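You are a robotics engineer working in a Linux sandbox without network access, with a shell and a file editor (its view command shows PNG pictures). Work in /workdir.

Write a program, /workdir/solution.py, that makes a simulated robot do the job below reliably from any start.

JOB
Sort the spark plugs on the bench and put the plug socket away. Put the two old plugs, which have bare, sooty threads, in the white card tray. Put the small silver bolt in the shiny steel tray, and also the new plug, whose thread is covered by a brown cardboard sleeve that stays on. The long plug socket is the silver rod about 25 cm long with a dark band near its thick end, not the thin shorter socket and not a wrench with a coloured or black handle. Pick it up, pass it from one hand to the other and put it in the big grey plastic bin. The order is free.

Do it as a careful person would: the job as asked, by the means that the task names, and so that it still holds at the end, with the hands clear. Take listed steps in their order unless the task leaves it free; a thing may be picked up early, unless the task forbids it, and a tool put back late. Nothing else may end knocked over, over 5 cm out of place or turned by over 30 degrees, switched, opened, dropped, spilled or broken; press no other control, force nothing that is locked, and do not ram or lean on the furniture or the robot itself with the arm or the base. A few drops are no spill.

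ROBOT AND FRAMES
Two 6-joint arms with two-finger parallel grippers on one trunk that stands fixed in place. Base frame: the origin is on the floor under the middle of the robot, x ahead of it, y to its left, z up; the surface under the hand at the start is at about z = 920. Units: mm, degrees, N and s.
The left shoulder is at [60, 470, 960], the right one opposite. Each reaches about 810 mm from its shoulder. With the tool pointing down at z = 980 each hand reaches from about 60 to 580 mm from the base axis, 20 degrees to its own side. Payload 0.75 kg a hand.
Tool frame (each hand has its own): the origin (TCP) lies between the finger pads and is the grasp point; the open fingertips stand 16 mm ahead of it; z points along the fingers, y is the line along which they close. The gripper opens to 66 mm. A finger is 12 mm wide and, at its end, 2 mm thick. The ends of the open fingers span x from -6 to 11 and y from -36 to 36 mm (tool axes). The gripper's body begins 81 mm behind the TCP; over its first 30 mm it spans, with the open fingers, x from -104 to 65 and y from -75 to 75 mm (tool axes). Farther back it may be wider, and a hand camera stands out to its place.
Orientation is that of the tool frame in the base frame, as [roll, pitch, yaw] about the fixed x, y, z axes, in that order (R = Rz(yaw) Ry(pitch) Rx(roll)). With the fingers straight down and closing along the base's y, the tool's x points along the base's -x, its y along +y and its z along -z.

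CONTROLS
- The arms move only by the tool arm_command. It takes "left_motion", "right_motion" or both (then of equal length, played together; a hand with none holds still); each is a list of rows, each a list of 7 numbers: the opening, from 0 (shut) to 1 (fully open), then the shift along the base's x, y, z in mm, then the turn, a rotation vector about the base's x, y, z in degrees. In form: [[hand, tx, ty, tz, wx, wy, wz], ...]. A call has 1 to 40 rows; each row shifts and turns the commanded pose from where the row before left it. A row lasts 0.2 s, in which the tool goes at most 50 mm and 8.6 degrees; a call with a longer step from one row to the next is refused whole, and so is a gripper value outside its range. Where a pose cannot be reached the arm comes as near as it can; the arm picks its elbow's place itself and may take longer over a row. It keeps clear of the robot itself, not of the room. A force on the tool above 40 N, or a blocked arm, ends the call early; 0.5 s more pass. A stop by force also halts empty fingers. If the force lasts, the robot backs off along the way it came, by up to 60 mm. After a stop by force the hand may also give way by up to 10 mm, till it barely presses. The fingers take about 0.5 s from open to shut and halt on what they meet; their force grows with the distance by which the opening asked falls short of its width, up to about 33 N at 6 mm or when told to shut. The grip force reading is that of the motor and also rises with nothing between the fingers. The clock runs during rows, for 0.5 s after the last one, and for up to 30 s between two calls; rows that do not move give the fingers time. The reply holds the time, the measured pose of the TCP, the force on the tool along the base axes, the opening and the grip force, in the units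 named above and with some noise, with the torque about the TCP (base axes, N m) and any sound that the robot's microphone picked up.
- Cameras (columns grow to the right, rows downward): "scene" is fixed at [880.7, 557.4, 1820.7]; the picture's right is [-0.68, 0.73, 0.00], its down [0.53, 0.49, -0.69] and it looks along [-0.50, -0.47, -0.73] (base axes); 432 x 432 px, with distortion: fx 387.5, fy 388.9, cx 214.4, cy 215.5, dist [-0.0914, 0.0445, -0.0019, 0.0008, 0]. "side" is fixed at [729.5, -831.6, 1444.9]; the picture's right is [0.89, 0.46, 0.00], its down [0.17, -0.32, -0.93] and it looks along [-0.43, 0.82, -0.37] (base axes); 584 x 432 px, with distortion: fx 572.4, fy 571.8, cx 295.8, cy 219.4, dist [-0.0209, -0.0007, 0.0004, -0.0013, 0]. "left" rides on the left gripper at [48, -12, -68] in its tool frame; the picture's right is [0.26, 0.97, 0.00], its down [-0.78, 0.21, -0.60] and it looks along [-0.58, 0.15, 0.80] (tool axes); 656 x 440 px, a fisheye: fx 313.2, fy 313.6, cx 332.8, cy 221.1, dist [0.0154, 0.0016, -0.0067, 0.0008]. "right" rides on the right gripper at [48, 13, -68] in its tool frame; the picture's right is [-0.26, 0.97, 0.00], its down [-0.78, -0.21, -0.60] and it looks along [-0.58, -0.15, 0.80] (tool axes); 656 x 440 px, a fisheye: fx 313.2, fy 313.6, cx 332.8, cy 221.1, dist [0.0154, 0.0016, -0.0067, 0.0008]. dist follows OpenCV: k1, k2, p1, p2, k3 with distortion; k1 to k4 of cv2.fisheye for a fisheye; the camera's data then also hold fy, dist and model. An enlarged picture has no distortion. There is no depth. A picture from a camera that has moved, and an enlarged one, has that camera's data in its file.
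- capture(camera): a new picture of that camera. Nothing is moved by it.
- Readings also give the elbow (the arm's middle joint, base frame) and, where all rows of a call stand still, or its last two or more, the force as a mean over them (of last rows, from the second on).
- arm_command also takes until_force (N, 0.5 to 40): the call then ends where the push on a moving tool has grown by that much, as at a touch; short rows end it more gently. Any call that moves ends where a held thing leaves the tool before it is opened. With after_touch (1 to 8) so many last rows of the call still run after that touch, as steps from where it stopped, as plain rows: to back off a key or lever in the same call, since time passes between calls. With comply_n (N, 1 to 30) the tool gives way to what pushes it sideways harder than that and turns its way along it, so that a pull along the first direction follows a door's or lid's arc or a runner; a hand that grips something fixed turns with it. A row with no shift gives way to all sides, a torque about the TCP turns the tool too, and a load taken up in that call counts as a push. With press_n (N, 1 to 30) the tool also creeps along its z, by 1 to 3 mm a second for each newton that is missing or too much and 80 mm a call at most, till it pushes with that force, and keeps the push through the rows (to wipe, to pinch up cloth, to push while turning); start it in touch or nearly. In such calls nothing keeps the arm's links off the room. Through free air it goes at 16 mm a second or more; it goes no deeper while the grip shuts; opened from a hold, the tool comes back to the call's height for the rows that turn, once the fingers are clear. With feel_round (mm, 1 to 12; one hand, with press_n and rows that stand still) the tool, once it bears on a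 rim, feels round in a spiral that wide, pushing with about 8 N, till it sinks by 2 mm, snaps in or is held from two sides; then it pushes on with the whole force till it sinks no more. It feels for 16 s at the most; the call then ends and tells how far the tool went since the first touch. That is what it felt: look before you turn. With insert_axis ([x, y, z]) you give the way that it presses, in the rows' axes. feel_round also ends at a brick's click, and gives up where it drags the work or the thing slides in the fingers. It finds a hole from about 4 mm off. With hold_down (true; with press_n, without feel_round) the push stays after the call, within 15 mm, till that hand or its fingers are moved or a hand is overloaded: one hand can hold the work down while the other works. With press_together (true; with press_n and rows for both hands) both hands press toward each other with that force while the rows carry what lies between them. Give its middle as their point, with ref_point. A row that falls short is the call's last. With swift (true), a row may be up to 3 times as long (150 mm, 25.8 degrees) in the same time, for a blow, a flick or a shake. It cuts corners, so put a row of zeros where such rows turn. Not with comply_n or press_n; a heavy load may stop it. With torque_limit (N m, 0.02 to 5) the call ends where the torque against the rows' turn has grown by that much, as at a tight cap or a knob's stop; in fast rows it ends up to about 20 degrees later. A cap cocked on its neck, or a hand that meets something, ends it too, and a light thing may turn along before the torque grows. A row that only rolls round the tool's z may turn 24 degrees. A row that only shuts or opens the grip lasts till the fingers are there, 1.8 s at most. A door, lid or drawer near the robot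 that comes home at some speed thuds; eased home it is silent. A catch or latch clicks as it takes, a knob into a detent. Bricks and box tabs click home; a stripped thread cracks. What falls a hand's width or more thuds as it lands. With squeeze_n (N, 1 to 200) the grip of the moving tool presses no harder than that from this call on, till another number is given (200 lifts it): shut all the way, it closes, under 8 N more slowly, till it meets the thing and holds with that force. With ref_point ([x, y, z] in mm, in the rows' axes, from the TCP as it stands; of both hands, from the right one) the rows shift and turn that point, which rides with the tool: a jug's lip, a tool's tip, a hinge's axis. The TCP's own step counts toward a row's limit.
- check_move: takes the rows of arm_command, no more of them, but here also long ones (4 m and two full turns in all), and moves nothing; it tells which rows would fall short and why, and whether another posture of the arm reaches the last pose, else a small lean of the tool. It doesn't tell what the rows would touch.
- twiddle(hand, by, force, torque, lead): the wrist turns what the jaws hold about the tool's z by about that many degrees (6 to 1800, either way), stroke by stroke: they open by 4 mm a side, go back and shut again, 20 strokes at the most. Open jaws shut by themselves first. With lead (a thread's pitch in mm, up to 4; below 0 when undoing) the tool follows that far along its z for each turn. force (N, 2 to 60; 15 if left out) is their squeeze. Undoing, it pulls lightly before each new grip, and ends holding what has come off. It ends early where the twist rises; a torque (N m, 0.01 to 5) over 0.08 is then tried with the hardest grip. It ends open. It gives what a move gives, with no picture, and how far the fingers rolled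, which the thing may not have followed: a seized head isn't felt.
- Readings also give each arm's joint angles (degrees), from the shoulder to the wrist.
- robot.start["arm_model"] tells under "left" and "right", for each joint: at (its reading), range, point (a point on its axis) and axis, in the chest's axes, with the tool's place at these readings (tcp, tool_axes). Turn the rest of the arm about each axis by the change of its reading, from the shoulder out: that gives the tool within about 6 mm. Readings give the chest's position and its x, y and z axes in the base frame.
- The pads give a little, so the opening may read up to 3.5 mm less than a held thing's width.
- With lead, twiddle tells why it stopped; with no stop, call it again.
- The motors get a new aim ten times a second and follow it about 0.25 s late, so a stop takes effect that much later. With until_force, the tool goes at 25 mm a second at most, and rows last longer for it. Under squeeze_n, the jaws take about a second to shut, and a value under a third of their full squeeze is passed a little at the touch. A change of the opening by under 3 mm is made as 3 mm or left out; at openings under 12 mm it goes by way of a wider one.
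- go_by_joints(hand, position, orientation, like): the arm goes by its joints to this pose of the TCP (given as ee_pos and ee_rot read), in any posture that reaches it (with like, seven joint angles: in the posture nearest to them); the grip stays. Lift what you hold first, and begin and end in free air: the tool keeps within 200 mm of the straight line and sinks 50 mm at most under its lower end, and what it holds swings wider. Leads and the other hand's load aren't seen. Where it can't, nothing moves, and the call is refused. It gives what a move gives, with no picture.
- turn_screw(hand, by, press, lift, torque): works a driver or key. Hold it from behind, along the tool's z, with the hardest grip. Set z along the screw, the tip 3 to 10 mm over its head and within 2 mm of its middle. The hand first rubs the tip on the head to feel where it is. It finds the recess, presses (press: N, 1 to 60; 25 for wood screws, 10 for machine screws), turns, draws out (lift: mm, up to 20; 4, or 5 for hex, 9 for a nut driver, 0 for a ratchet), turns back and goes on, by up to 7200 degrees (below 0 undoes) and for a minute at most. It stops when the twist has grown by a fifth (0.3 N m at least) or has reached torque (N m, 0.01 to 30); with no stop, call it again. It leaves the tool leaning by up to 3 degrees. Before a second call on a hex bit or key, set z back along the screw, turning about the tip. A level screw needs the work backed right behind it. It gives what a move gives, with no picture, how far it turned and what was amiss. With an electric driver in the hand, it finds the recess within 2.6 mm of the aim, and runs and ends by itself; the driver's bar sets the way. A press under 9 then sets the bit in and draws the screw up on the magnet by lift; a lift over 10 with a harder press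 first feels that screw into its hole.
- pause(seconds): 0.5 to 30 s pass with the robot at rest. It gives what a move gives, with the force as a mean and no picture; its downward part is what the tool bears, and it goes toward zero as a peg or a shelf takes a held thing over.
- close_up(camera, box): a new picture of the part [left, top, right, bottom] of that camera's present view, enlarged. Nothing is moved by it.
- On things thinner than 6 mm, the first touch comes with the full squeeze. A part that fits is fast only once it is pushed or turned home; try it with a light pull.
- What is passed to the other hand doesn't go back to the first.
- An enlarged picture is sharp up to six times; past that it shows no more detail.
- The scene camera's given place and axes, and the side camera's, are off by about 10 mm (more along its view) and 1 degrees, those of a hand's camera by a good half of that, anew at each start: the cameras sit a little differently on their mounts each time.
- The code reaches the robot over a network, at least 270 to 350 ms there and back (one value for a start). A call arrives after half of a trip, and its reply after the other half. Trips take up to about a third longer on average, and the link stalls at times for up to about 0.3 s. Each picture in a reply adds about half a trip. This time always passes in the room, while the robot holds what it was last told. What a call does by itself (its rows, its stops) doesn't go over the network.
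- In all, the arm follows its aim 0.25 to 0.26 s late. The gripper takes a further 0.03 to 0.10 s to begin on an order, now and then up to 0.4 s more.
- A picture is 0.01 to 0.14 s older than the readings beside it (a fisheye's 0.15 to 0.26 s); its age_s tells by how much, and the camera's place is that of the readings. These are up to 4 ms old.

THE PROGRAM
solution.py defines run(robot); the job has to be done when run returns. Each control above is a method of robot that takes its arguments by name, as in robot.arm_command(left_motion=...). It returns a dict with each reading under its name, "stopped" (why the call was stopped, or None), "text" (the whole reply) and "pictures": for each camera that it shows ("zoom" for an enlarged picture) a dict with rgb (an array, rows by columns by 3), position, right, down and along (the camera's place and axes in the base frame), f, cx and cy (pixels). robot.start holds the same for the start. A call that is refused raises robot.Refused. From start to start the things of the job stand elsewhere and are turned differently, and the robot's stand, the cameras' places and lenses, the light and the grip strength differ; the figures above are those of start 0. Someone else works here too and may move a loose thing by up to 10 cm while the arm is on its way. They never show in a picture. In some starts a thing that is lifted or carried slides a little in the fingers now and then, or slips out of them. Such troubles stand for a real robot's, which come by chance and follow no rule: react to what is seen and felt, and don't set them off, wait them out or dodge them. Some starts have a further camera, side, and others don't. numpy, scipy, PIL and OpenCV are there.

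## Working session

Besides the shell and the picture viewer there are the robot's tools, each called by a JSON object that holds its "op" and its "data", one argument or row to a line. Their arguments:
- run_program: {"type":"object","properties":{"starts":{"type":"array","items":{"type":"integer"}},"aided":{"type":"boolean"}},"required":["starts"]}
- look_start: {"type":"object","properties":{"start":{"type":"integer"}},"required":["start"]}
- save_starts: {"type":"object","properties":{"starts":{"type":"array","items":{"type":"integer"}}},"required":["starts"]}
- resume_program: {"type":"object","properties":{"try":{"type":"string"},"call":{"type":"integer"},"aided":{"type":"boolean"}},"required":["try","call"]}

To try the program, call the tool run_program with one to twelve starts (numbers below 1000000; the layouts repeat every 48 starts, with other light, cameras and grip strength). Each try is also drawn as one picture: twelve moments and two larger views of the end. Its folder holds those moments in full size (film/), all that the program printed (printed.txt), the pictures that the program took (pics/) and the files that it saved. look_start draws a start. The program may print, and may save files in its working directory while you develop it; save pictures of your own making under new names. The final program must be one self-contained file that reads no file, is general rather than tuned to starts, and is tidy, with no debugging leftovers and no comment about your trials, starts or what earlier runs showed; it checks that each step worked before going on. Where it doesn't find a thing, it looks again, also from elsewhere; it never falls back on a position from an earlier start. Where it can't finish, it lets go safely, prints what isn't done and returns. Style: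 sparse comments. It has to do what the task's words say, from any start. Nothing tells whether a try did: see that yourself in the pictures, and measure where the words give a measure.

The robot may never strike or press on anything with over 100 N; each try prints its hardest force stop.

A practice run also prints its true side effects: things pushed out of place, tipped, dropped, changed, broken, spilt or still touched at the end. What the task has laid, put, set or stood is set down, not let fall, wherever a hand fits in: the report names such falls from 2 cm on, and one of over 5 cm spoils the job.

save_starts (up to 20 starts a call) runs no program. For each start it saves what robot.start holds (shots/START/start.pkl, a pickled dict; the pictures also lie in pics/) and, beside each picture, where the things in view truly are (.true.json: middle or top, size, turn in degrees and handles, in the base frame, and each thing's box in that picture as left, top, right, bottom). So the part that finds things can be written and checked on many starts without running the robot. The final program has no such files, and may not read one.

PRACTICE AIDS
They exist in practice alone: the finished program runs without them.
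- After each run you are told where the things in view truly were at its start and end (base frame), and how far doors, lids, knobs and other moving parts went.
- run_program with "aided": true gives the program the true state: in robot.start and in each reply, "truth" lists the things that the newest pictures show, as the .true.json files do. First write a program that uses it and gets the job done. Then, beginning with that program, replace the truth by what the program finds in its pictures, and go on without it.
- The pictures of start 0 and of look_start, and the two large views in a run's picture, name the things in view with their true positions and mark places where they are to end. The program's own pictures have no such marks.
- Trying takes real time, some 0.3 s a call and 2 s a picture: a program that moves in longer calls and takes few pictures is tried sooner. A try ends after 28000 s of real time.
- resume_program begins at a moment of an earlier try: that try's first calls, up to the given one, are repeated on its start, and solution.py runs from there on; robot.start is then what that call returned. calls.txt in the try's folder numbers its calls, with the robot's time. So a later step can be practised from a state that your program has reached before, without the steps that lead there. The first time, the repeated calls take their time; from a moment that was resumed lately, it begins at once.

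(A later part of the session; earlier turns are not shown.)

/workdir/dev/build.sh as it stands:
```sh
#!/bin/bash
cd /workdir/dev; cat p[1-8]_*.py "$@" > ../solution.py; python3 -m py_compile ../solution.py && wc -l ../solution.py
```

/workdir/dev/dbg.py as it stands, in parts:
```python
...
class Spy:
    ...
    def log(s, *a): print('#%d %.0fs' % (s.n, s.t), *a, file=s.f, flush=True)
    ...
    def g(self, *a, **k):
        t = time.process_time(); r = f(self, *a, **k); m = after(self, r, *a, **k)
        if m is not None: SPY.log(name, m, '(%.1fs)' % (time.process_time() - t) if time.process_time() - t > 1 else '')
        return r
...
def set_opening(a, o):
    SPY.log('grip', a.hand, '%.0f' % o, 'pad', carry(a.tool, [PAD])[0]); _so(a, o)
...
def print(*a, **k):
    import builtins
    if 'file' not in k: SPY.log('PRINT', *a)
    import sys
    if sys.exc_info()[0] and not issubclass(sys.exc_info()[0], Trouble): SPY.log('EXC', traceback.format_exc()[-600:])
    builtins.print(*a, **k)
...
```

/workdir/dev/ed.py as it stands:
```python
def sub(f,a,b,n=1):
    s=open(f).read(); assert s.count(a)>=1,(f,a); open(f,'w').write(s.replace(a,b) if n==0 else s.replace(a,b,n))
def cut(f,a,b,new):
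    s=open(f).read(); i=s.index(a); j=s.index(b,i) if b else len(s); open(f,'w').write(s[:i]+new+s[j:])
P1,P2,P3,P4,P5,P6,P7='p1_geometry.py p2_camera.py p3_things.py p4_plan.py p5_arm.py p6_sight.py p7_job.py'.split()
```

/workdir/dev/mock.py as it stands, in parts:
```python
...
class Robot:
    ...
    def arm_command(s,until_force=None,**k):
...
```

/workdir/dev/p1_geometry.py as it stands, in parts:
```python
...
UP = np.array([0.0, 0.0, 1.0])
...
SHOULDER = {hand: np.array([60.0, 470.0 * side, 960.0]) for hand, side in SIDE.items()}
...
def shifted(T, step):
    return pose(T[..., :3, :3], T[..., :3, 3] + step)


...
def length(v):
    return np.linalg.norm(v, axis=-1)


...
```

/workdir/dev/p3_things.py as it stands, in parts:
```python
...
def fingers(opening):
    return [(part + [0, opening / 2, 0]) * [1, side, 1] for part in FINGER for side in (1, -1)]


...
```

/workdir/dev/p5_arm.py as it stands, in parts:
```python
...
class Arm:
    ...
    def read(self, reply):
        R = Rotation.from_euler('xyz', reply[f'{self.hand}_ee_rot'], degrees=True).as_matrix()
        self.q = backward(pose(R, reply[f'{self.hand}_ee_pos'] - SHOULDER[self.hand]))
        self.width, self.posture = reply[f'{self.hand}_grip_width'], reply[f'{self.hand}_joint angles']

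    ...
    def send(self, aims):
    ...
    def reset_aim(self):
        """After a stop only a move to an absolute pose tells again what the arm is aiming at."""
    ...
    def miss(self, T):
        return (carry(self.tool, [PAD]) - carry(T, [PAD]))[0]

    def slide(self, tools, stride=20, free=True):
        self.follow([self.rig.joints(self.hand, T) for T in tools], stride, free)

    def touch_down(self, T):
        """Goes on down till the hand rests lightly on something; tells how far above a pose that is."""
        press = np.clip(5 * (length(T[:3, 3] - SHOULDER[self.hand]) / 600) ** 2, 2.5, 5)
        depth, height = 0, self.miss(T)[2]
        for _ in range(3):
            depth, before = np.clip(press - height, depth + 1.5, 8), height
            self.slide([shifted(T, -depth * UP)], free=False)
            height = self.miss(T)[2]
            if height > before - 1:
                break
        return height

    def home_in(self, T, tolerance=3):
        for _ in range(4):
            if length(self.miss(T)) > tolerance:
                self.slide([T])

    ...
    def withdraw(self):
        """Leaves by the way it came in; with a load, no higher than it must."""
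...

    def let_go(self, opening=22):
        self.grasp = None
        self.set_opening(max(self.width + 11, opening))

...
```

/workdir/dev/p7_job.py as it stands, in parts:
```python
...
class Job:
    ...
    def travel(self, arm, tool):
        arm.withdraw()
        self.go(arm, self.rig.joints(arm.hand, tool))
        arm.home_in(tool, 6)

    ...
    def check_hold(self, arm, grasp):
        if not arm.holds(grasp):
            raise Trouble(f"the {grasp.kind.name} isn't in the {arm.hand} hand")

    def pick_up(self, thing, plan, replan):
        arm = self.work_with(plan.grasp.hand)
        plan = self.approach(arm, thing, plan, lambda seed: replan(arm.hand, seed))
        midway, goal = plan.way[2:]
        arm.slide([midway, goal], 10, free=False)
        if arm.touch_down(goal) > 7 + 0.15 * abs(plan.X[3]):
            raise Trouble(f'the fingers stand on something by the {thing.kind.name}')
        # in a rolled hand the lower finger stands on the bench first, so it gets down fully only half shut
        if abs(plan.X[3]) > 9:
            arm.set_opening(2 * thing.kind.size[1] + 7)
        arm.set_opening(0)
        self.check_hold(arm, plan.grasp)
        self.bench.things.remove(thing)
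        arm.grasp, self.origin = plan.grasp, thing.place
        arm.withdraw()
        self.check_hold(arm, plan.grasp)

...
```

{"op": "run_program", "data": {
  "starts": [51,52,54,55,56,59],
  "aided": true
}}

```text
start 51: the program ran to its end; ended at 343 s after 180 calls; force stops 1, the hardest at 40 N; side effects: none; picture: runs/027_start51/film.png
truly, at the start (base frame, mm): old number 1 spark plug middle [365.0, 101.0, 927.0], turned -90.0 degrees; white card tray middle [533.0, 136.0, 935.0], turned -1.0 degrees; old number 2 spark plug middle [385.0, 31.0, 927.0], turned -90.0 degrees; coil bolt middle [415.0, 184.0, 925.0], turned -90.0 degrees; steel parts tray middle [537.0, 307.0, 932.0], turned 97.0 degrees; new spark plug middle [365.0, 252.0, 927.0], turned -87.0 degrees; long spark plug socket middle [429.0, 425.0, 929.0], turned 0.0 degrees; parts bin middle [494.0, -100.0, 982.0], turned -84.0 degrees; cardboard plug sleeve middle [397.0, 251.0, 929.0], turned -87.0 degrees; number 2 plug box middle [610.0, -470.0, 932.0], turned 80.0 degrees; end flap middle [621.0, -408.0, 947.0], turned to 100.0 degrees (shut 0.0, open 170.0); cardboard plug sleeve middle [614.0, -304.0, 927.0], turned -150.0 degrees; end flap middle [669.0, -403.0, 953.0], turned to 130.0 degrees (shut 0.0, open 170.0); cardboard plug sleeve middle [573.0, -230.0, 927.0], turned -80.0 degrees
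truly, at the end (base frame, mm): old number 1 spark plug middle [535.0, 125.0, 931.0], turned 92.0 degrees; white card tray middle [531.0, 140.0, 935.0], turned -1.0 degrees; old number 2 spark plug middle [523.0, 156.0, 931.0], turned -84.0 degrees; coil bolt middle [544.0, 306.0, 929.0], turned 21.0 degrees; steel parts tray middle [534.0, 308.0, 932.0], turned 97.0 degrees; new spark plug middle [517.0, 303.0, 931.0], turned 12.0 degrees; long spark plug socket middle [478.0, -107.0, 969.0], turned -57.0 degrees; parts bin middle [494.0, -100.0, 982.0], turned -84.0 degrees; cardboard plug sleeve middle [513.0, 334.0, 933.0], turned 12.0 degrees; number 2 plug box middle [610.0, -470.0, 932.0], turned 80.0 degrees; end flap middle [621.0, -408.0, 947.0], turned to 100.0 degrees (shut 0.0, open 170.0)
truly, parts that move: end flap turns from 0 (shut) to 170 (open) degrees: 100 at the start, 100 to 100 on the way, 100 at the end; end flap turns from 0 (shut) to 170 (open) degrees: 130 at the start, 130 to 130 on the way, 130 at the end; end flap turns from 0 (shut) to 170 (open) degrees: 100 at the start, 100 to 100 on the way, 100 at the end
Setback: the right arm was stopped (stopped in row 5 (right hand): the force on the tool passed its limit at 40 N (the readings are from after the stop); the commanded pose is now the measured one).
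Done: the plugs and the bolt are in their trays, and the plug socket is in the bin.

start 52: the program ran to its end; ended at 371 s after 194 calls; force stops 1, the hardest at 40 N; side effects: none; picture: runs/027_start52/film.png
truly, at the start (base frame, mm): old number 1 spark plug middle [365.0, 151.0, 927.0], turned -90.0 degrees; white card tray middle [530.0, 188.0, 935.0], turned -86.0 degrees; old number 2 spark plug middle [385.0, 81.0, 927.0], turned -90.0 degrees; coil bolt middle [415.0, 234.0, 925.0], turned -90.0 degrees; steel parts tray middle [549.0, 475.0, 932.0], turned 82.0 degrees; new spark plug middle [365.0, 302.0, 927.0], turned -87.0 degrees; long spark plug socket middle [429.0, 475.0, 929.0], turned 0.0 degrees; parts bin middle [365.0, -120.0, 982.0], turned 161.0 degrees; cardboard plug sleeve middle [397.0, 301.0, 929.0], turned -87.0 degrees; number 2 plug box middle [610.0, -420.0, 932.0], turned 80.0 degrees; end flap middle [621.0, -358.0, 947.0], turned to 100.0 degrees (shut 0.0, open 170.0); end flap middle [669.0, -353.0, 953.0], turned to 130.0 degrees (shut 0.0, open 170.0); cardboard plug sleeve middle [614.0, -254.0, 927.0], turned -150.0 degrees; blue rag middle [645.0, -635.0, 926.0], its own corners [[573.0, -777.0, 923.0], [578.0, -776.0, 929.0], [580.0, -495.0, 929.0], [576.0, -496.0, 923.0]], 53% lying open
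truly, at the end (base frame, mm): old number 1 spark plug middle [537.0, 191.0, 931.0], turned 10.0 degrees; white card tray middle [526.0, 187.0, 935.0], turned -86.0 degrees; old number 2 spark plug middle [513.0, 183.0, 931.0], turned -171.0 degrees; coil bolt middle [558.0, 468.0, 929.0], turned -24.0 degrees; steel parts tray middle [549.0, 472.0, 932.0], turned 82.0 degrees; new spark plug middle [533.0, 473.0, 931.0], turned -3.0 degrees; long spark plug socket middle [383.0, -115.0, 968.0], turned -172.0 degrees; parts bin middle [365.0, -120.0, 982.0], turned 161.0 degrees; cardboard plug sleeve middle [538.0, 504.0, 933.0], turned -3.0 degrees
truly, parts that move: end flap turns from 0 (shut) to 170 (open) degrees: 100 at the start, 100 to 100 on the way, 100 at the end; end flap turns from 0 (shut) to 170 (open) degrees: 130 at the start, 130 to 130 on the way, 130 at the end; end flap turns from 0 (shut) to 170 (open) degrees: 0 at the start, 0 to 0 on the way, 0 at the end; blue ratchet reverse lever turns from -25 (shut) to 25 (open) degrees: 25 at the start, 25 to 25 on the way, 25 at the end
Setback: the left arm was stopped (stopped in row 1 (left hand): the force on the tool passed its limit at 40 N (the readings are from after the stop); the commanded pose is now the measured one).
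Done: the plugs and the bolt are in their trays, and the plug socket is in the bin.

start 54: the program ran to its end; ended at 411 s after 210 calls; force stops 0; side effects: none; picture: runs/027_start54/film.png
truly, at the start (base frame, mm): old number 1 spark plug middle [315.0, 151.0, 927.0], turned -90.0 degrees; white card tray middle [506.0, 98.0, 935.0], turned 114.0 degrees; old number 2 spark plug middle [335.0, 81.0, 927.0], turned -90.0 degrees; coil bolt middle [365.0, 234.0, 925.0], turned -90.0 degrees; steel parts tray middle [472.0, 388.0, 932.0], turned -91.0 degrees; new spark plug middle [315.0, 302.0, 927.0], turned -87.0 degrees; long spark plug socket middle [379.0, 475.0, 929.0], turned 0.0 degrees; parts bin middle [399.0, -139.0, 982.0], turned 178.0 degrees; cardboard plug sleeve middle [347.0, 301.0, 929.0], turned -87.0 degrees; number 2 plug box middle [560.0, -420.0, 932.0], turned 80.0 degrees; end flap middle [571.0, -358.0, 947.0], turned to 100.0 degrees (shut 0.0, open 170.0); end flap middle [619.0, -353.0, 953.0], turned to 130.0 degrees (shut 0.0, open 170.0); cardboard plug sleeve middle [564.0, -254.0, 927.0], turned -150.0 degrees; blue rag middle [595.0, -635.0, 926.0], its own corners [[523.0, -777.0, 923.0], [528.0, -776.0, 929.0], [530.0, -495.0, 929.0], [526.0, -496.0, 923.0]], 53% lying open; number 1 plug box middle [640.0, -410.0, 932.0], turned 110.0 degrees; cardboard plug sleeve middle [523.0, -180.0, 927.0], turned -80.0 degrees
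truly, at the end (base frame, mm): old number 1 spark plug middle [489.0, 96.0, 931.0], turned -146.0 degrees; white card tray middle [502.0, 96.0, 935.0], turned 114.0 degrees; old number 2 spark plug middle [517.0, 102.0, 931.0], turned 29.0 degrees; coil bolt middle [459.0, 385.0, 929.0], turned -12.0 degrees; steel parts tray middle [472.0, 388.0, 932.0], turned -91.0 degrees; new spark plug middle [488.0, 383.0, 931.0], turned 2.0 degrees; long spark plug socket middle [402.0, -121.0, 968.0], turned -88.0 degrees; parts bin middle [399.0, -139.0, 982.0], turned 178.0 degrees; cardboard plug sleeve middle [489.0, 415.0, 933.0], turned 2.0 degrees; number 2 plug box middle [560.0, -420.0, 932.0], turned 80.0 degrees; end flap middle [571.0, -358.0, 947.0], turned to 100.0 degrees (shut 0.0, open 170.0)
truly, parts that move: end flap turns from 0 (shut) to 170 (open) degrees: 100 at the start, 100 to 100 on the way, 100 at the end; end flap turns from 0 (shut) to 170 (open) degrees: 130 at the start, 130 to 130 on the way, 130 at the end; end flap turns from 0 (shut) to 170 (open) degrees: 100 at the start, 100 to 100 on the way, 100 at the end; end flap turns from 0 (shut) to 170 (open) degrees: 0 at the start, 0 to 0 on the way, 0 at the end
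Setback: the left arm was stopped (stopped in row 14 (left hand): the held thing left the tool; the commanded pose is now the measured one).
Setback: the left arm was stopped (stopped in row 1 (left hand): the held thing left the tool; the commanded pose is now the measured one).
Done: the plugs and the bolt are in their trays, and the plug socket is in the bin.

start 55: the program ran to its end; ended at 398 s after 192 calls; force stops 1, the hardest at 40 N; side effects: none; picture: runs/027_start55/film.png
truly, at the start (base frame, mm): old number 1 spark plug middle [415.0, 51.0, 927.0], turned -90.0 degrees; white card tray middle [599.0, 42.0, 935.0], turned 82.0 degrees; old number 2 spark plug middle [435.0, -19.0, 927.0], turned -90.0 degrees; coil bolt middle [465.0, 134.0, 925.0], turned -90.0 degrees; steel parts tray middle [586.0, 229.0, 932.0], turned 98.0 degrees; new spark plug middle [415.0, 202.0, 927.0], turned -87.0 degrees; long spark plug socket middle [479.0, 375.0, 929.0], turned 0.0 degrees; parts bin middle [417.0, -221.0, 982.0], turned 171.0 degrees; cardboard plug sleeve middle [447.0, 201.0, 929.0], turned -87.0 degrees; end flap middle [671.0, -458.0, 947.0], turned to 100.0 degrees (shut 0.0, open 170.0); number 2 plug box middle [660.0, -520.0, 932.0], turned 80.0 degrees; cardboard plug sleeve middle [623.0, -280.0, 927.0], turned -80.0 degrees; cardboard plug sleeve middle [664.0, -354.0, 927.0], turned -150.0 degrees
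truly, at the end (base frame, mm): old number 1 spark plug middle [613.0, 50.0, 931.0], turned -16.0 degrees; white card tray middle [596.0, 43.0, 935.0], turned 82.0 degrees; old number 2 spark plug middle [597.0, 53.0, 931.0], turned 169.0 degrees; coil bolt middle [574.0, 221.0, 929.0], turned -162.0 degrees; steel parts tray middle [582.0, 228.0, 932.0], turned 98.0 degrees; new spark plug middle [600.0, 233.0, 931.0], turned -167.0 degrees; long spark plug socket middle [419.0, -206.0, 967.0], turned 171.0 degrees; parts bin middle [417.0, -221.0, 982.0], turned 171.0 degrees
truly, parts that move: end flap turns from 0 (shut) to 170 (open) degrees: 100 at the start, 100 to 100 on the way, 100 at the end; end flap turns from 0 (shut) to 170 (open) degrees: 100 at the start, 100 to 100 on the way, 100 at the end; end flap turns from 0 (shut) to 170 (open) degrees: 130 at the start, 130 to 130 on the way, 130 at the end
Setback: the left arm was stopped (stopped in row 1 (left hand): the force on the tool passed its limit at 40 N (the readings are from after the stop); the commanded pose is now the measured one).
Done: the plugs and the bolt are in their trays, and the plug socket is in the bin.

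start 56: the program ran to its end; ended at 468 s after 222 calls; force stops 0; side effects: none; picture: runs/027_start56/film.png
truly, at the start (base frame, mm): old number 1 spark plug middle [415.0, -49.0, 927.0], turned -90.0 degrees; white card tray middle [581.0, -29.0, 935.0], turned -158.0 degrees; old number 2 spark plug middle [435.0, -119.0, 927.0], turned -90.0 degrees; coil bolt middle [465.0, 34.0, 925.0], turned -90.0 degrees; steel parts tray middle [575.0, 168.0, 932.0], turned 97.0 degrees; new spark plug middle [415.0, 102.0, 927.0], turned -87.0 degrees; long spark plug socket middle [479.0, 275.0, 929.0], turned 0.0 degrees; parts bin middle [432.0, -319.0, 982.0], turned 144.0 degrees; cardboard plug sleeve middle [623.0, -380.0, 927.0], turned -80.0 degrees; cardboard plug sleeve middle [664.0, -454.0, 927.0], turned -150.0 degrees; end flap middle [671.0, -558.0, 947.0], turned to 100.0 degrees (shut 0.0, open 170.0)
truly, at the end (base frame, mm): old number 1 spark plug middle [573.0, -47.0, 931.0], turned -72.0 degrees; white card tray middle [581.0, -30.0, 935.0], turned -158.0 degrees; old number 2 spark plug middle [564.0, -24.0, 931.0], turned 106.0 degrees; coil bolt middle [561.0, 165.0, 929.0], turned -76.0 degrees; steel parts tray middle [573.0, 169.0, 932.0], turned 97.0 degrees; new spark plug middle [592.0, 169.0, 931.0], turned -169.0 degrees; long spark plug socket middle [437.0, -307.0, 968.0], turned 172.0 degrees; parts bin middle [432.0, -319.0, 982.0], turned 144.0 degrees
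truly, parts that move: end flap turns from 0 (shut) to 170 (open) degrees: 100 at the start, 100 to 100 on the way, 100 at the end; end flap turns from 0 (shut) to 170 (open) degrees: 100 at the start, 100 to 100 on the way, 100 at the end; end flap turns from 0 (shut) to 170 (open) degrees: 130 at the start, 130 to 130 on the way, 130 at the end
Setback: the old plug isn't in the right hand.
Done: the plugs and the bolt are in their trays, and the plug socket is in the bin.

start 59: the program ran to its end; ended at 421 s after 192 calls; force stops 0; side effects: none; picture: runs/027_start59/film.png
truly, at the start (base frame, mm): old number 1 spark plug middle [365.0, 101.0, 927.0], turned -90.0 degrees; white card tray middle [550.0, 123.0, 935.0], turned 171.0 degrees; old number 2 spark plug middle [385.0, 31.0, 927.0], turned -90.0 degrees; coil bolt middle [415.0, 184.0, 925.0], turned -90.0 degrees; steel parts tray middle [517.0, 380.0, 932.0], turned -89.0 degrees; new spark plug middle [365.0, 252.0, 927.0], turned -87.0 degrees; long spark plug socket middle [429.0, 425.0, 929.0], turned 0.0 degrees; parts bin middle [405.0, -150.0, 982.0], turned 151.0 degrees; cardboard plug sleeve middle [397.0, 251.0, 929.0], turned -87.0 degrees; number 2 plug box middle [610.0, -470.0, 932.0], turned 80.0 degrees; end flap middle [621.0, -408.0, 947.0], turned to 100.0 degrees (shut 0.0, open 170.0); cardboard plug sleeve middle [614.0, -304.0, 927.0], turned -150.0 degrees; end flap middle [669.0, -403.0, 953.0], turned to 130.0 degrees (shut 0.0, open 170.0); cardboard plug sleeve middle [573.0, -230.0, 927.0], turned -80.0 degrees
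truly, at the end (base frame, mm): old number 1 spark plug middle [546.0, 113.0, 931.0], turned -94.0 degrees; white card tray middle [550.0, 127.0, 935.0], turned 171.0 degrees; old number 2 spark plug middle [546.0, 142.0, 931.0], turned -84.0 degrees; coil bolt middle [500.0, 379.0, 929.0], turned 167.0 degrees; steel parts tray middle [514.0, 383.0, 932.0], turned -90.0 degrees; new spark plug middle [527.0, 382.0, 931.0], turned 6.0 degrees; long spark plug socket middle [422.0, -152.0, 967.0], turned -117.0 degrees; parts bin middle [403.0, -154.0, 982.0], turned 151.0 degrees; cardboard plug sleeve middle [527.0, 414.0, 933.0], turned 6.0 degrees; number 2 plug box middle [610.0, -470.0, 932.0], turned 80.0 degrees
truly, parts that move: end flap turns from 0 (shut) to 170 (open) degrees: 100 at the start, 100 to 100 on the way, 100 at the end; end flap turns from 0 (shut) to 170 (open) degrees: 130 at the start, 130 to 130 on the way, 130 at the end; end flap turns from 0 (shut) to 170 (open) degrees: 0 at the start, 0 to 0 on the way, 0 at the end; blue ratchet reverse lever turns from -25 (shut) to 25 (open) degrees: 25 at the start, 25 to 25 on the way, 25 at the end; end flap turns from 0 (shut) to 170 (open) degrees: 100 at the start, 100 to 100 on the way, 100 at the end
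Done: the plugs and the bolt are in their trays, and the plug socket is in the bin.
```

```bash
cd /workdir/runs; for r in 51 52 55 54 56; do echo "== $r"; grep -v 'from_hand\|face_bin\|search bin' 027_start$r/log.txt | grep -B5 -A1 'PRINT Setback' | grep -v 'PRINT Setback: the [lr]' | sed 's/stopped in //; s/ (the readings.*one//; s/; the commanded.*one//; s/\. / /g; s/  */ /g'| cut -c1-160; done
```

```text
== 51
#145 280s grip right 0 pad [ 403.1 180.8 1044.7]
#146 281s grip left 50 pad [ 428.7 143 1043 ]
#150 293s check_hold right w 17.9 held err[ 5 -3 -7.] slope 89/91 
#151 293s route heights [109 105 113 145 166 195 196 196 187 170 188 198 192 188 177 172] 
#152 297s !! ['row 5 (right hand): the force on the tool passed its limit at 40 N (the readings are from after the stop); the commande'] elbows 91.9 56.6
#154 301s reset right [ -0.6 0.4 -23.3] was [ -1.4 1.8 -21.6] time: 300.6 left_ee_pos: [248.8, 469.3, 1193.0] left_ee_rot:
== 52
#136 248s locate plug socket[427 479 89.] err[-2 4.] 0.86 shown 0.88 moved 2 
#136 248s approach left plug socket cost 1.9 [-25 0 0 0.] miss [-0.5 0.1 -2.4] (1.5s)
#138 253s touch_down 0.0 
#138 253s grip left 0 pad [427.3 453.1 920 ]
#139 254s !! ['row 1 (left hand): the force on the tool passed its limit at 40 N (the readings are from after the stop); the commanded'] elbows 106.9 92.0
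#140 257s grip left 41 pad [426.1 453.1 920.3]
== 55
#103 205s locate old plug[437 -21 -2.] err[ 2 -2.] 0.86 shown 0.95 moved 2 
#105 209s approach left old plug cost 13.0 [ -23 -29 0 -5 7 2 -183 36 7 8.] miss [0.9 1 0.3] (3.1s)
#107 212s touch_down 1.0 
#107 212s grip left 0 pad [418.6 -21.1 924.1]
#108 213s !! ['row 1 (left hand): the force on the tool passed its limit at 40 N (the readings are from after the stop); the commanded'] elbows 59.0 92.0
#109 216s grip left 38 pad [419.7 -19.7 924.5]
== 54
#37 70s touch_down 0.3 
#37 70s grip left 0 pad [315.7 304.4 921.1]
#39 73s check_hold left w 14.7 held err[-1 -2 -1.] slope 89/92 
#39 73s route heights [47 49 50 61 62 62 63 63 63 63 53] 
#40 78s !! ['row 14 (left hand): the held thing left the tool'] elbows 103.2 92.3
#41 80s grip left 22 pad [411.1 348.1 965 ]
--
#85 154s touch_down 1.0 
#85 154s grip left 0 pad [319.2 153 923.1]
#87 157s check_hold left w 15.4 held err[ -2 2 -22.] slope 90/89 
#87 157s route heights [50 53 48 51 62 74 76 68 70 62] 
#88 159s !! ['row 1 (left hand): the held thing left the tool'] elbows 106.5 92.4
#89 162s grip left 22 pad [317.9 153.8 947.5]
== 56
#133 281s locate old plug[429 -47 -5.] err[14 2.] 0.80 shown 0.97 moved 5 
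#134 284s approach right old plug cost 6.2 [ 6 -35 0 10 -8 -12 -3 4 -11 4.] miss [ 1.5 -0.4 -2.2] (2.4s)
#136 286s touch_down 2.1 
#136 286s grip right 22 pad [433.3 -47.2 926.5]
#137 288s grip right 0 pad [433.5 -47.7 925.5]
#139 291s PRINT Setback: the old plug isn't in the right hand.
#140 294s grip right 22 pad [433.7 -47.5 949.3]
```

```bash
cd /workdir/runs; echo 51; awk '$1>=143 && $1<=162' 027_start51/force.txt; awk '$1>=146 && $1<=156' 027_start51/lag.txt; echo 52;  awk '$1>=135 && $1<=141' 027_start52/force.txt; awk '$1>=136 && $1<=139' 027_start52/lag.txt; echo 55; awk '$1>=104 && $1<=110' 027_start55/force.txt; awk '$1>=105 && $1<=108' 027_start55/lag.txt; echo; grep 'old plug' 027_start56/log.txt | grep -v 'search bin' | cut -c1-150; grep 'truth moved' 027_start56/log.txt | cut -c1-170
```

```text
51
144 right 71.7 48.3 0.0 55.3 -107.4 42.8 23.1 -9.5 -26.2 0.9
145 right 72.1 49.0 0.0 54.0 -106.7 42.8 22.1 -8.4 -27.3 0.5
146 right 72.1 48.9 0.0 53.8 -106.8 42.7 22.0 -4.4 -15.9 2.5
147 left 18.1 34.9 0.0 77.1 80.0 100.7 153.9 -5.9 1.8 -5.2
148 left 11.1 39.1 0.0 70.4 77.8 107.2 156.0 -19.6 2.6 -0.5
149 left 10.4 39.6 0.0 69.3 77.7 108.0 156.4 -20.0 1.9 0.4
150 left 0.1 -30.0 0.0 91.6 0.2 111.4 -0.4 8.5 -1.9 9.1
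152 right 70.7 50.9 0.0 56.6 -101.1 43.2 14.7 -4.7 -8.9 1.3
148 left free q [ -11.1   39.    70.4  -77.8  107.2 -156.1] miss [ 0.4  0.3 -0.5  0.2  0.2 -0.1] lag [-0.3  0.3  0.1  0.2  0.3 -0.2]
149 left free q [ -10.3   39.5   69.4  -77.7  108.1 -156.5] miss [ 0.1  0.1 -0.1  0.1 -0.   0.1] lag [-0.4  0.2  0.3  0.3  0.2 -0.1]
150 left free q [ -0.1 -30.1  91.6  -0.3 111.5   0.3] miss [-0.1 -0.1 -0.4 -0.3 -0.5  0.3] lag [-0.5  0.9 -0.6 -0.1 -0.3 -0.5]
52
137 left 1.6 6.1 0.0 106.6 1.6 66.8 98.7 3.2 1.5 11.9
138 left 1.6 6.1 0.0 106.7 1.6 66.6 98.7 6.3 1.4 19.0
139 left 1.7 5.9 0.0 106.9 1.5 66.7 98.5 -1.9 0.2 0.1
141 left 1.6 5.9 0.0 106.9 1.8 66.7 98.2 0.9 -0.5 0.5
137 left touch q [ -1.6   6.  106.7  -1.6  66.9 -98.8] miss [-0.  -0.1  0.1  0.3 -0.1 -0.1] lag [-0.  -1.1  0.4  0.7  0.3 -0.4]
138 left touch q [ -1.6   6.  106.7  -1.6  66.7 -98.8] miss [-0.  -0.3 -0.2  0.4  0.2 -0.1] lag [-0.  -1.3  0.2  1.3  0.7 -0.3]
55
104 left 61.6 38.9 0.0 55.2 -25.3 68.5 63.2 -11.7 21.1 -4.6
105 left 61.6 39.1 0.0 54.3 -25.3 69.1 63.1 -12.7 22.8 -5.1
106 left 61.9 39.7 0.0 58.1 -26.7 65.0 65.0 3.9 -9.9 12.0
107 left 61.9 39.4 0.0 58.6 -26.8 64.4 65.0 2.2 -11.5 17.3
108 left 61.7 39.2 0.0 59.0 -26.3 64.1 64.9 -6.9 13.8 -4.0
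110 left 61.7 39.2 0.0 59.0 -26.8 64.2 65.0 -3.0 7.3 -3.2
105 left free q [-61.6  38.9  54.4  25.3  69.1 -63.1] miss [ 0.2  0.  -0.2 -0.2  0.2  0.2] lag [-0.2 -0.2  1.2  0.3 -0.1 -0.1]
106 left touch q [-61.9  39.6  58.2  26.8  65.  -65.1] miss [-0.1 -0.  -0.   0.5  0.1  0. ] lag [-0.2 -0.2  0.1  0.8  0.6 -0.2]
107 left touch q [-61.9  39.2  58.9  26.8  64.2 -65.1] miss [-0.1 -0.5  0.1  0.4 -0.1  0.4] lag [-0.5 -0.7  0.3  1.1  0.5  0.1]

#43 93s locate old plug[ 441. -116.   -0.] err[6. 3.] 0.48 shown 1.00 moved 4 
#43 93s forget old plug[ 445. -116.   -3.] err[10.  3.] 
#43 93s search white 0.88[6 2] steel 0.91[2 4] plug  0.76[6 3] old p 0.87[9 3] bolt 0.96[5 3] new p 0.92[8 4] bin 0.63[ 7 -0] MISSING old plug (1.2s)
#103 222s locate old plug[ 445. -116.   -6.] err[10.  3.] 0.83 shown 0.97 moved 4 
#106 227s locate old plug[ 447. -116.   -4.] err[12.  3.] 0.83 shown 0.99 moved 2 
#108 231s approach right old plug cost 4.7 [ -3. -34.   0. -10.  -8.  12.   1.   9.  -8.   4.] miss [-2.2 -1.7  0.7] (3.3s)
#127 260s locate old plug[575. -19.  22.] err[10.  5.] 0.74 shown 1.00 in moved 3 
#130 276s locate old plug[425. -47.  -2.] err[10.  2.] 0.82 shown 0.94 moved 3 
#133 281s locate old plug[429. -47.  -5.] err[14.  2.] 0.80 shown 0.97 moved 5 
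#134 284s approach right old plug cost 6.2 [  6. -35.   0.  10.  -8. -12.  -3.   4. -11.   4.] miss [ 1.5 -0.4 -2.2] (2.4s)
#139 291s PRINT Setback: the old plug isn't in the right hand.
#198 424s locate old plug[429. -41.  -7.] err[10.  2.] 0.83 shown 0.95 moved 4 
#201 428s locate old plug[432. -41.  -7.] err[13.  2.] 0.79 shown 0.98 moved 4 
#203 432s approach right old plug cost 5.4 [  7. -34.   0.   6.  -7. -13.  -2.  -0. -14.  -1.] miss [-0.1 -0.8 -1.2] (2.3s)
#221 458s locate old plug[587. -43.  21.] err[14.  4.] 0.73 shown 0.90 in moved 3 
#215 451s   truth moved old number 1 spark plug [574.0, -46.0, 935.0] [573.0, -47.0, 931.0] -72.0 tilt 93 hands [243.4, 468.3, 1193.6] [586.3, -56.3, 941.5]
```

```bash
cd /workdir/runs; cat > /workdir/dev/fz.py <<'EOF'
import glob,re,sys,numpy as np
for f in sorted(sum([glob.glob('/workdir/runs/%s_start*/log.txt'%r) for r in sys.argv[1:]],[])):
    F={int(l.split()[0]):np.array(l.split()[-3:],float) for l in open(f.replace('log.txt','force.txt'))};o=[];kind=None
    L=open(f).read().split('\n')
    for i,l in enumerate(L):
        m=re.match(r'#(\d+) \S+ approach \w+ (.*?) cost \S+ \[\s*(.*?)\]',l)
        if m: kind=m.group(2);X=m.group(3).split()
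        m=re.match(r'#(\d+) \S+ grip \w+ 0 pad \[(.*?)\]',l)
        if m and kind and any('touch_down' in x for x in L[i-3:i]) and 'tray' not in kind and kind!='bin':
            n=int(m.group(1));g=lambda k:'%d'%F[k][2] if k in F else '?'
            o.append('%s(p%s r%s z%.0f) %s>%s>%s%s'%(kind[:3],X[1][:-1],X[3][:-1],float(m.group(2).split()[2])-920,g(n-1),g(n),g(n+1),' STOP' if '!!' in L[i+1] and 'force' in L[i+1] else ''))
    print(f[14:26],' | '.join(o))
EOF
python3 /workdir/dev/fz.py 022 027
```

```text
022_start21/ new(p0 r-0 z-2) 11>11>15 | bol(p-1 r0 z-2) 5>16>15 | old(p15 r-2 z0) 7>15>9 | old(p-15 r-10 z3) 16>11>11 | plu(p0 r-0 z-1) 7>10>12
022_start25/ new(p6 r1 z0) 10>15>12 | bol(p0 r-0 z0) 10>15>16 | old(p23 r5 z4) 14>13>11 | old(p24 r-5 z5) 12>17>12 | plu(p-0 r-0 z-0) 9>15>17
022_start30/ new(p-29 r-10 z4) 14>10>8 | bol(p12 r-2 z2) 13>10>12 | old(p-1 r-2 z0) 14>3>2 | old(p-8 r1 z1) 9>14>16 | plu(p24 r-3 z4) 8>12>7
022_start37/ new(p2 r-2 z-2) 12>3>0 | bol(p13 r-2 z-0) 8>14>14 | old(p-37 r14 z6) 15>10>8 | old(p-37 r-5 z5) 9>11>12 | plu(p-0 r0 z-1) 6>10>10
022_start5/l new(p2 r-0 z0) 12>9>11 | bol(p-2 r-0 z0) 10>4>7 | old(p-12 r1 z0) 10>16>14 | old(p-24 r-3 z3) 10>11>12 | plu(p0 r-0 z0) 10>17>14
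022_start9/l new(p-2 r-1 z-1) 5>6>12 | bol(p-1 r0 z-1) 10>14>13 | old(p-27 r0 z2) 8>12>9 | old(p-13 r-4 z2) 4>10>10 | plu(p-0 r-0 z-1) 1>3>0
027_start51/ new(p-3 r-0 z0) 10>17>12 | bol(p0 r0 z-0) 6>15>8 | old(p12 r-4 z2) 14>14>12 | old(p-30 r-4 z5) 10>3>2 | plu(p-0 r-0 z-1) 11>13>15
027_start52/ new(p-1 r-1 z0) 13>15>15 | bol(p-1 r-0 z1) 11>10>13 | old(p-6 r-3 z2) 14>17>12 | old(p16 r-11 z4) 15>9>6 | plu(p0 r0 z0) 11>19>0 STOP | plu(p0 r-0 z-0) 13>13>15
027_start54/ new(p-8 r-1 z1) 16>17>17 | bol(p0 r0 z0) 12>17>14 | old(p-23 r1 z3) 9>12>11 | plu(p-0 r-6 z2) 14>18>14 | new(p0 r-0 z-0) 10>18>18 | old(p-8 r-0 z1) 7>13>9 | old(p5 r1 z1) 9>17>9
027_start55/ new(p-13 r-0 z1) 10>13>12 | bol(p-18 r-2 z1) 13>3>2 | old(p21 r-10 z5) 2>-3>0 | old(p-29 r-5 z4) 12>17>-4 STOP | plu(p-0 r0 z-0) 10>1>1 | old(p-32 r-7 z5) 11>15>8
027_start56/ new(p-26 r-1 z3) 8>15>12 | bol(p-6 r-18 z4) 4>3>0 | old(p-34 r-10 z5) 11>8>8 | old(p-35 r10 z6) 15>11>7 | plu(p17 r-1 z2) 12>17>14 | old(p-34 r6 z5) 11>15>9
027_start59/ new(p3 r0 z-1) 13>17>16 | bol(p-2 r-0 z-1) 7>9>12 | old(p16 r-0 z0) 11>18>16 | old(p33 r8 z4) 7>14>7 | plu(p-0 r-18 z4) 21>16>12
```

```bash
cd /workdir; sed -n '136,140p' runs/027_start52/calls.txt | cut -c1-200; cat > solution.py <<'EOF'
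def run(robot):
    r = robot.arm_command(left_motion=[[0, 0, 0, 0, 0, 0, 0]] * 3, squeeze_n=100)
    print(r['time'] - robot.start['time'], r['stopped'], r['left_grip_width'], r['left_grasp_force'], r['left_ft_force'], r['left_ee_pos'], robot.start['left_ee_pos'])
    r = robot.arm_command(left_motion=[[0, 0, 0, 12, 0, 0, 0]] * 3)
    print(r['stopped'], r['left_grip_width'], r['left_grasp_force'], r['left_ft_force'])
    r = robot.arm_command(left_motion=[[0, 0, 0, -11, 0, 0, 0]] * 3); t = r['time']
    r = robot.arm_command(left_motion=[[0.35, 0, 0, 0, 0, 0, 0]] * 3)
    print(r['time'] - t, r['stopped'], r['left_grip_width'], r['left_grasp_force'], r['left_ft_force'])
EOF
```

```text
136 249.6 s close_up
137 252.0 s arm_command
138 253.3 s arm_command
139 254.5 s arm_command
140 256.9 s pause
```

{"op": "resume_program", "data": {
  "try": "027_start52",
  "call": 138,
  "aided": true
}}

```text
start 52: the program ran to its end; ended at 259 s after 4 calls; force stops 1, the hardest at 40 N; side effects: none; picture: runs/028_start52/film.png
truly, at the start (base frame, mm): old number 1 spark plug middle [365.0, 151.0, 927.0], turned -90.0 degrees; white card tray middle [530.0, 188.0, 935.0], turned -86.0 degrees; old number 2 spark plug middle [385.0, 81.0, 927.0], turned -90.0 degrees; coil bolt middle [415.0, 234.0, 925.0], turned -90.0 degrees; steel parts tray middle [549.0, 475.0, 932.0], turned 82.0 degrees; new spark plug middle [365.0, 302.0, 927.0], turned -87.0 degrees; long spark plug socket middle [429.0, 475.0, 929.0], turned 0.0 degrees; parts bin middle [365.0, -120.0, 982.0], turned 161.0 degrees; cardboard plug sleeve middle [397.0, 301.0, 929.0], turned -87.0 degrees; number 2 plug box middle [610.0, -420.0, 932.0], turned 80.0 degrees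; end flap middle [621.0, -358.0, 947.0], turned to 100.0 degrees (shut 0.0, open 170.0); end flap middle [669.0, -353.0, 953.0], turned to 130.0 degrees (shut 0.0, open 170.0); cardboard plug sleeve middle [614.0, -254.0, 927.0], turned -150.0 degrees; blue rag middle [645.0, -635.0, 926.0], its own corners [[573.0, -777.0, 923.0], [578.0, -776.0, 929.0], [580.0, -495.0, 929.0], [576.0, -496.0, 923.0]], 53% lying open
truly, at the end (base frame, mm): old number 1 spark plug middle [537.0, 191.0, 931.0], turned 10.0 degrees; white card tray middle [526.0, 187.0, 935.0], turned -86.0 degrees; old number 2 spark plug middle [513.0, 183.0, 931.0], turned -171.0 degrees; coil bolt middle [558.0, 468.0, 929.0], turned -24.0 degrees; steel parts tray middle [549.0, 472.0, 932.0], turned 82.0 degrees; new spark plug middle [533.0, 473.0, 931.0], turned -3.0 degrees; long spark plug socket middle [429.0, 476.0, 930.0], turned 0.0 degrees; parts bin middle [365.0, -120.0, 982.0], turned 161.0 degrees; cardboard plug sleeve middle [538.0, 504.0, 933.0], turned -3.0 degrees; red screwdriver middle [685.0, 465.0, 933.0], turned -31.0 degrees; short extension bar middle [715.0, 629.0, 928.0], turned -90.0 degrees; spare yellow fuse middle [797.0, 450.0, 922.0], turned -90.0 degrees; spare green fuse middle [797.0, 420.0, 922.0], turned -90.0 degrees; spare blue fuse middle [797.0, 390.0, 922.0], turned -90.0 degrees; thin bolt socket middle [833.0, 435.0, 928.0], turned 1.0 degrees; funnel middle [660.0, 800.0, 982.0], turned -50.0 degrees
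truly, parts that move: end flap turns from 0 (shut) to 170 (open) degrees: 100 at the start, 100 to 100 on the way, 100 at the end; end flap turns from 0 (shut) to 170 (open) degrees: 130 at the start, 130 to 130 on the way, 130 at the end
1.1999999999999886 stopped in row 1 (left hand): the force on the tool passed its limit at 40 N (the readings are from after the stop); the commanded pose is now the measured one 30.0 0.1 [-1.1, 0.5, -1.0] [428.2, 454.5, 936.5] [429.4, 454.7, 936.2]
None 11.2 25.4 [0.5, -0.5, -13.2]
1.599999999999966 None 23.4 0.1 [0.1, 0.1, 3.9]
```

```bash
cd /workdir; cat > solution.py <<'EOF'
def run(robot):
    def go(o, z, n=3, **k):
        r = robot.arm_command(left_motion=[[o, 0, 0, z, 0, 0, 0]] + [[o, 0, 0, 0, 0, 0, 0]] * (n - 1), **k)
        print('%.2f %+.1f' % (o, z), bool(r['stopped']), r['left_grip_width'], r['left_grasp_force'], r['left_ft_force'], r['left_ee_pos'])
        return r['stopped']
    o = 35 / 66
    go(o, 2.0); go(0, 0); go(o, 0)
    for dz in (-1, -1, -1, -1):
        if go(o, dz) or go(0, 0) or go(o, 0): break
EOF
```

```text
(no output)
```

{"op": "resume_program", "data": {
  "try": "027_start52",
  "call": 138,
  "aided": false
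}}

```text
start 52: the program ran to its end; ended at 261 s after 5 calls; force stops 1, the hardest at 40 N; side effects: none; picture: runs/029_start52/film.png
truly, at the start (base frame, mm): old number 1 spark plug middle [365.0, 151.0, 927.0], turned -90.0 degrees; white card tray middle [530.0, 188.0, 935.0], turned -86.0 degrees; old number 2 spark plug middle [385.0, 81.0, 927.0], turned -90.0 degrees; coil bolt middle [415.0, 234.0, 925.0], turned -90.0 degrees; steel parts tray middle [549.0, 475.0, 932.0], turned 82.0 degrees; new spark plug middle [365.0, 302.0, 927.0], turned -87.0 degrees; long spark plug socket middle [429.0, 475.0, 929.0], turned 0.0 degrees; parts bin middle [365.0, -120.0, 982.0], turned 161.0 degrees; cardboard plug sleeve middle [397.0, 301.0, 929.0], turned -87.0 degrees; number 2 plug box middle [610.0, -420.0, 932.0], turned 80.0 degrees; end flap middle [621.0, -358.0, 947.0], turned to 100.0 degrees (shut 0.0, open 170.0); end flap middle [669.0, -353.0, 953.0], turned to 130.0 degrees (shut 0.0, open 170.0); cardboard plug sleeve middle [614.0, -254.0, 927.0], turned -150.0 degrees; blue rag middle [645.0, -635.0, 926.0], its own corners [[573.0, -777.0, 923.0], [578.0, -776.0, 929.0], [580.0, -495.0, 929.0], [576.0, -496.0, 923.0]], 53% lying open
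truly, at the end (base frame, mm): old number 1 spark plug middle [537.0, 191.0, 931.0], turned 10.0 degrees; white card tray middle [526.0, 187.0, 935.0], turned -86.0 degrees; old number 2 spark plug middle [513.0, 183.0, 931.0], turned -171.0 degrees; coil bolt middle [558.0, 468.0, 929.0], turned -24.0 degrees; steel parts tray middle [549.0, 472.0, 932.0], turned 82.0 degrees; new spark plug middle [533.0, 473.0, 931.0], turned -3.0 degrees; long spark plug socket middle [428.0, 475.0, 929.0], turned 0.0 degrees; parts bin middle [365.0, -120.0, 982.0], turned 161.0 degrees; cardboard plug sleeve middle [538.0, 504.0, 933.0], turned -3.0 degrees; red screwdriver middle [685.0, 465.0, 933.0], turned -31.0 degrees; short extension bar middle [715.0, 629.0, 928.0], turned -90.0 degrees; spare yellow fuse middle [797.0, 450.0, 922.0], turned -90.0 degrees; spare green fuse middle [797.0, 420.0, 922.0], turned -90.0 degrees; spare blue fuse middle [797.0, 390.0, 922.0], turned -90.0 degrees; thin bolt socket middle [833.0, 435.0, 928.0], turned 1.0 degrees; funnel middle [660.0, 800.0, 982.0], turned -50.0 degrees
truly, parts that move: end flap turns from 0 (shut) to 170 (open) degrees: 100 at the start, 100 to 100 on the way, 100 at the end; end flap turns from 0 (shut) to 170 (open) degrees: 130 at the start, 130 to 130 on the way, 130 at the end
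0.53 +2.0 False 35.9 1.9 [4.2, 1.9, 13.7] [429.3, 454.7, 936.3]
0.00 +0.0 False 11.4 25.4 [-1.5, 1.6, 12.3] [428.1, 454.0, 936.1]
0.53 +0.0 False 35.0 0.1 [3.2, 0.1, 8.1] [430.8, 453.7, 936.4]
0.53 -1.0 False 35.0 0.1 [4.3, 1.3, 12.8] [430.9, 453.8, 936.3]
0.00 +0.0 True 16.3 0.0 [4.5, 0.1, 3.9] [429.0, 453.5, 936.4]
```

```bash
cd /workdir/dev; cat > e.py <<'EOF'
exec(open('ed.py').read())
cut(P5,'    def touch_down(self, T):','    def home_in(','''    def touch_down(self, T):
        """Goes on down till the hand rests on something, without leaning on it; tells how far above a pose that is."""
        press = np.clip(5 * (length(T[:3, 3] - SHOULDER[self.hand]) / 600) ** 2, 2.5, 5)
        depth, height = 0, self.miss(T)[2]
        for _ in range(3):
            depth, before, eased = np.clip(press - height, depth + 1.5, 8), height, self.aim
            self.slide([shifted(T, -depth * UP)], free=False)
            height = self.miss(T)[2]
            if height > before - 1:
                self.send([eased])
                break
        return height

''')
sub(P5,'''    def let_go(self''','''    def pinch(self, opening):
        """Closes the fingers. If their tips catch on the bench, the hand stops and gives way, so a second try gets through."""
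        try:
            self.set_opening(opening)
        except Stopped:
            self.set_opening(opening)

    def let_go(self''')
sub(P7,'''            arm.set_opening(2 * thing.kind.size[1] + 7)
        arm.set_opening(0)
''','''            arm.pinch(2 * thing.kind.size[1] + 7)
            arm.touch_down(goal)
        arm.pinch(0)
''')
sub(P7,'''        arm.withdraw()
        self.check_hold(arm, plan.grasp)''','''        arm.withdraw()
        arm.reset_aim()
        self.check_hold(arm, plan.grasp)''')
EOF
python3 e.py; ./build.sh dbg.py
```

```text
1950 ../solution.py
```

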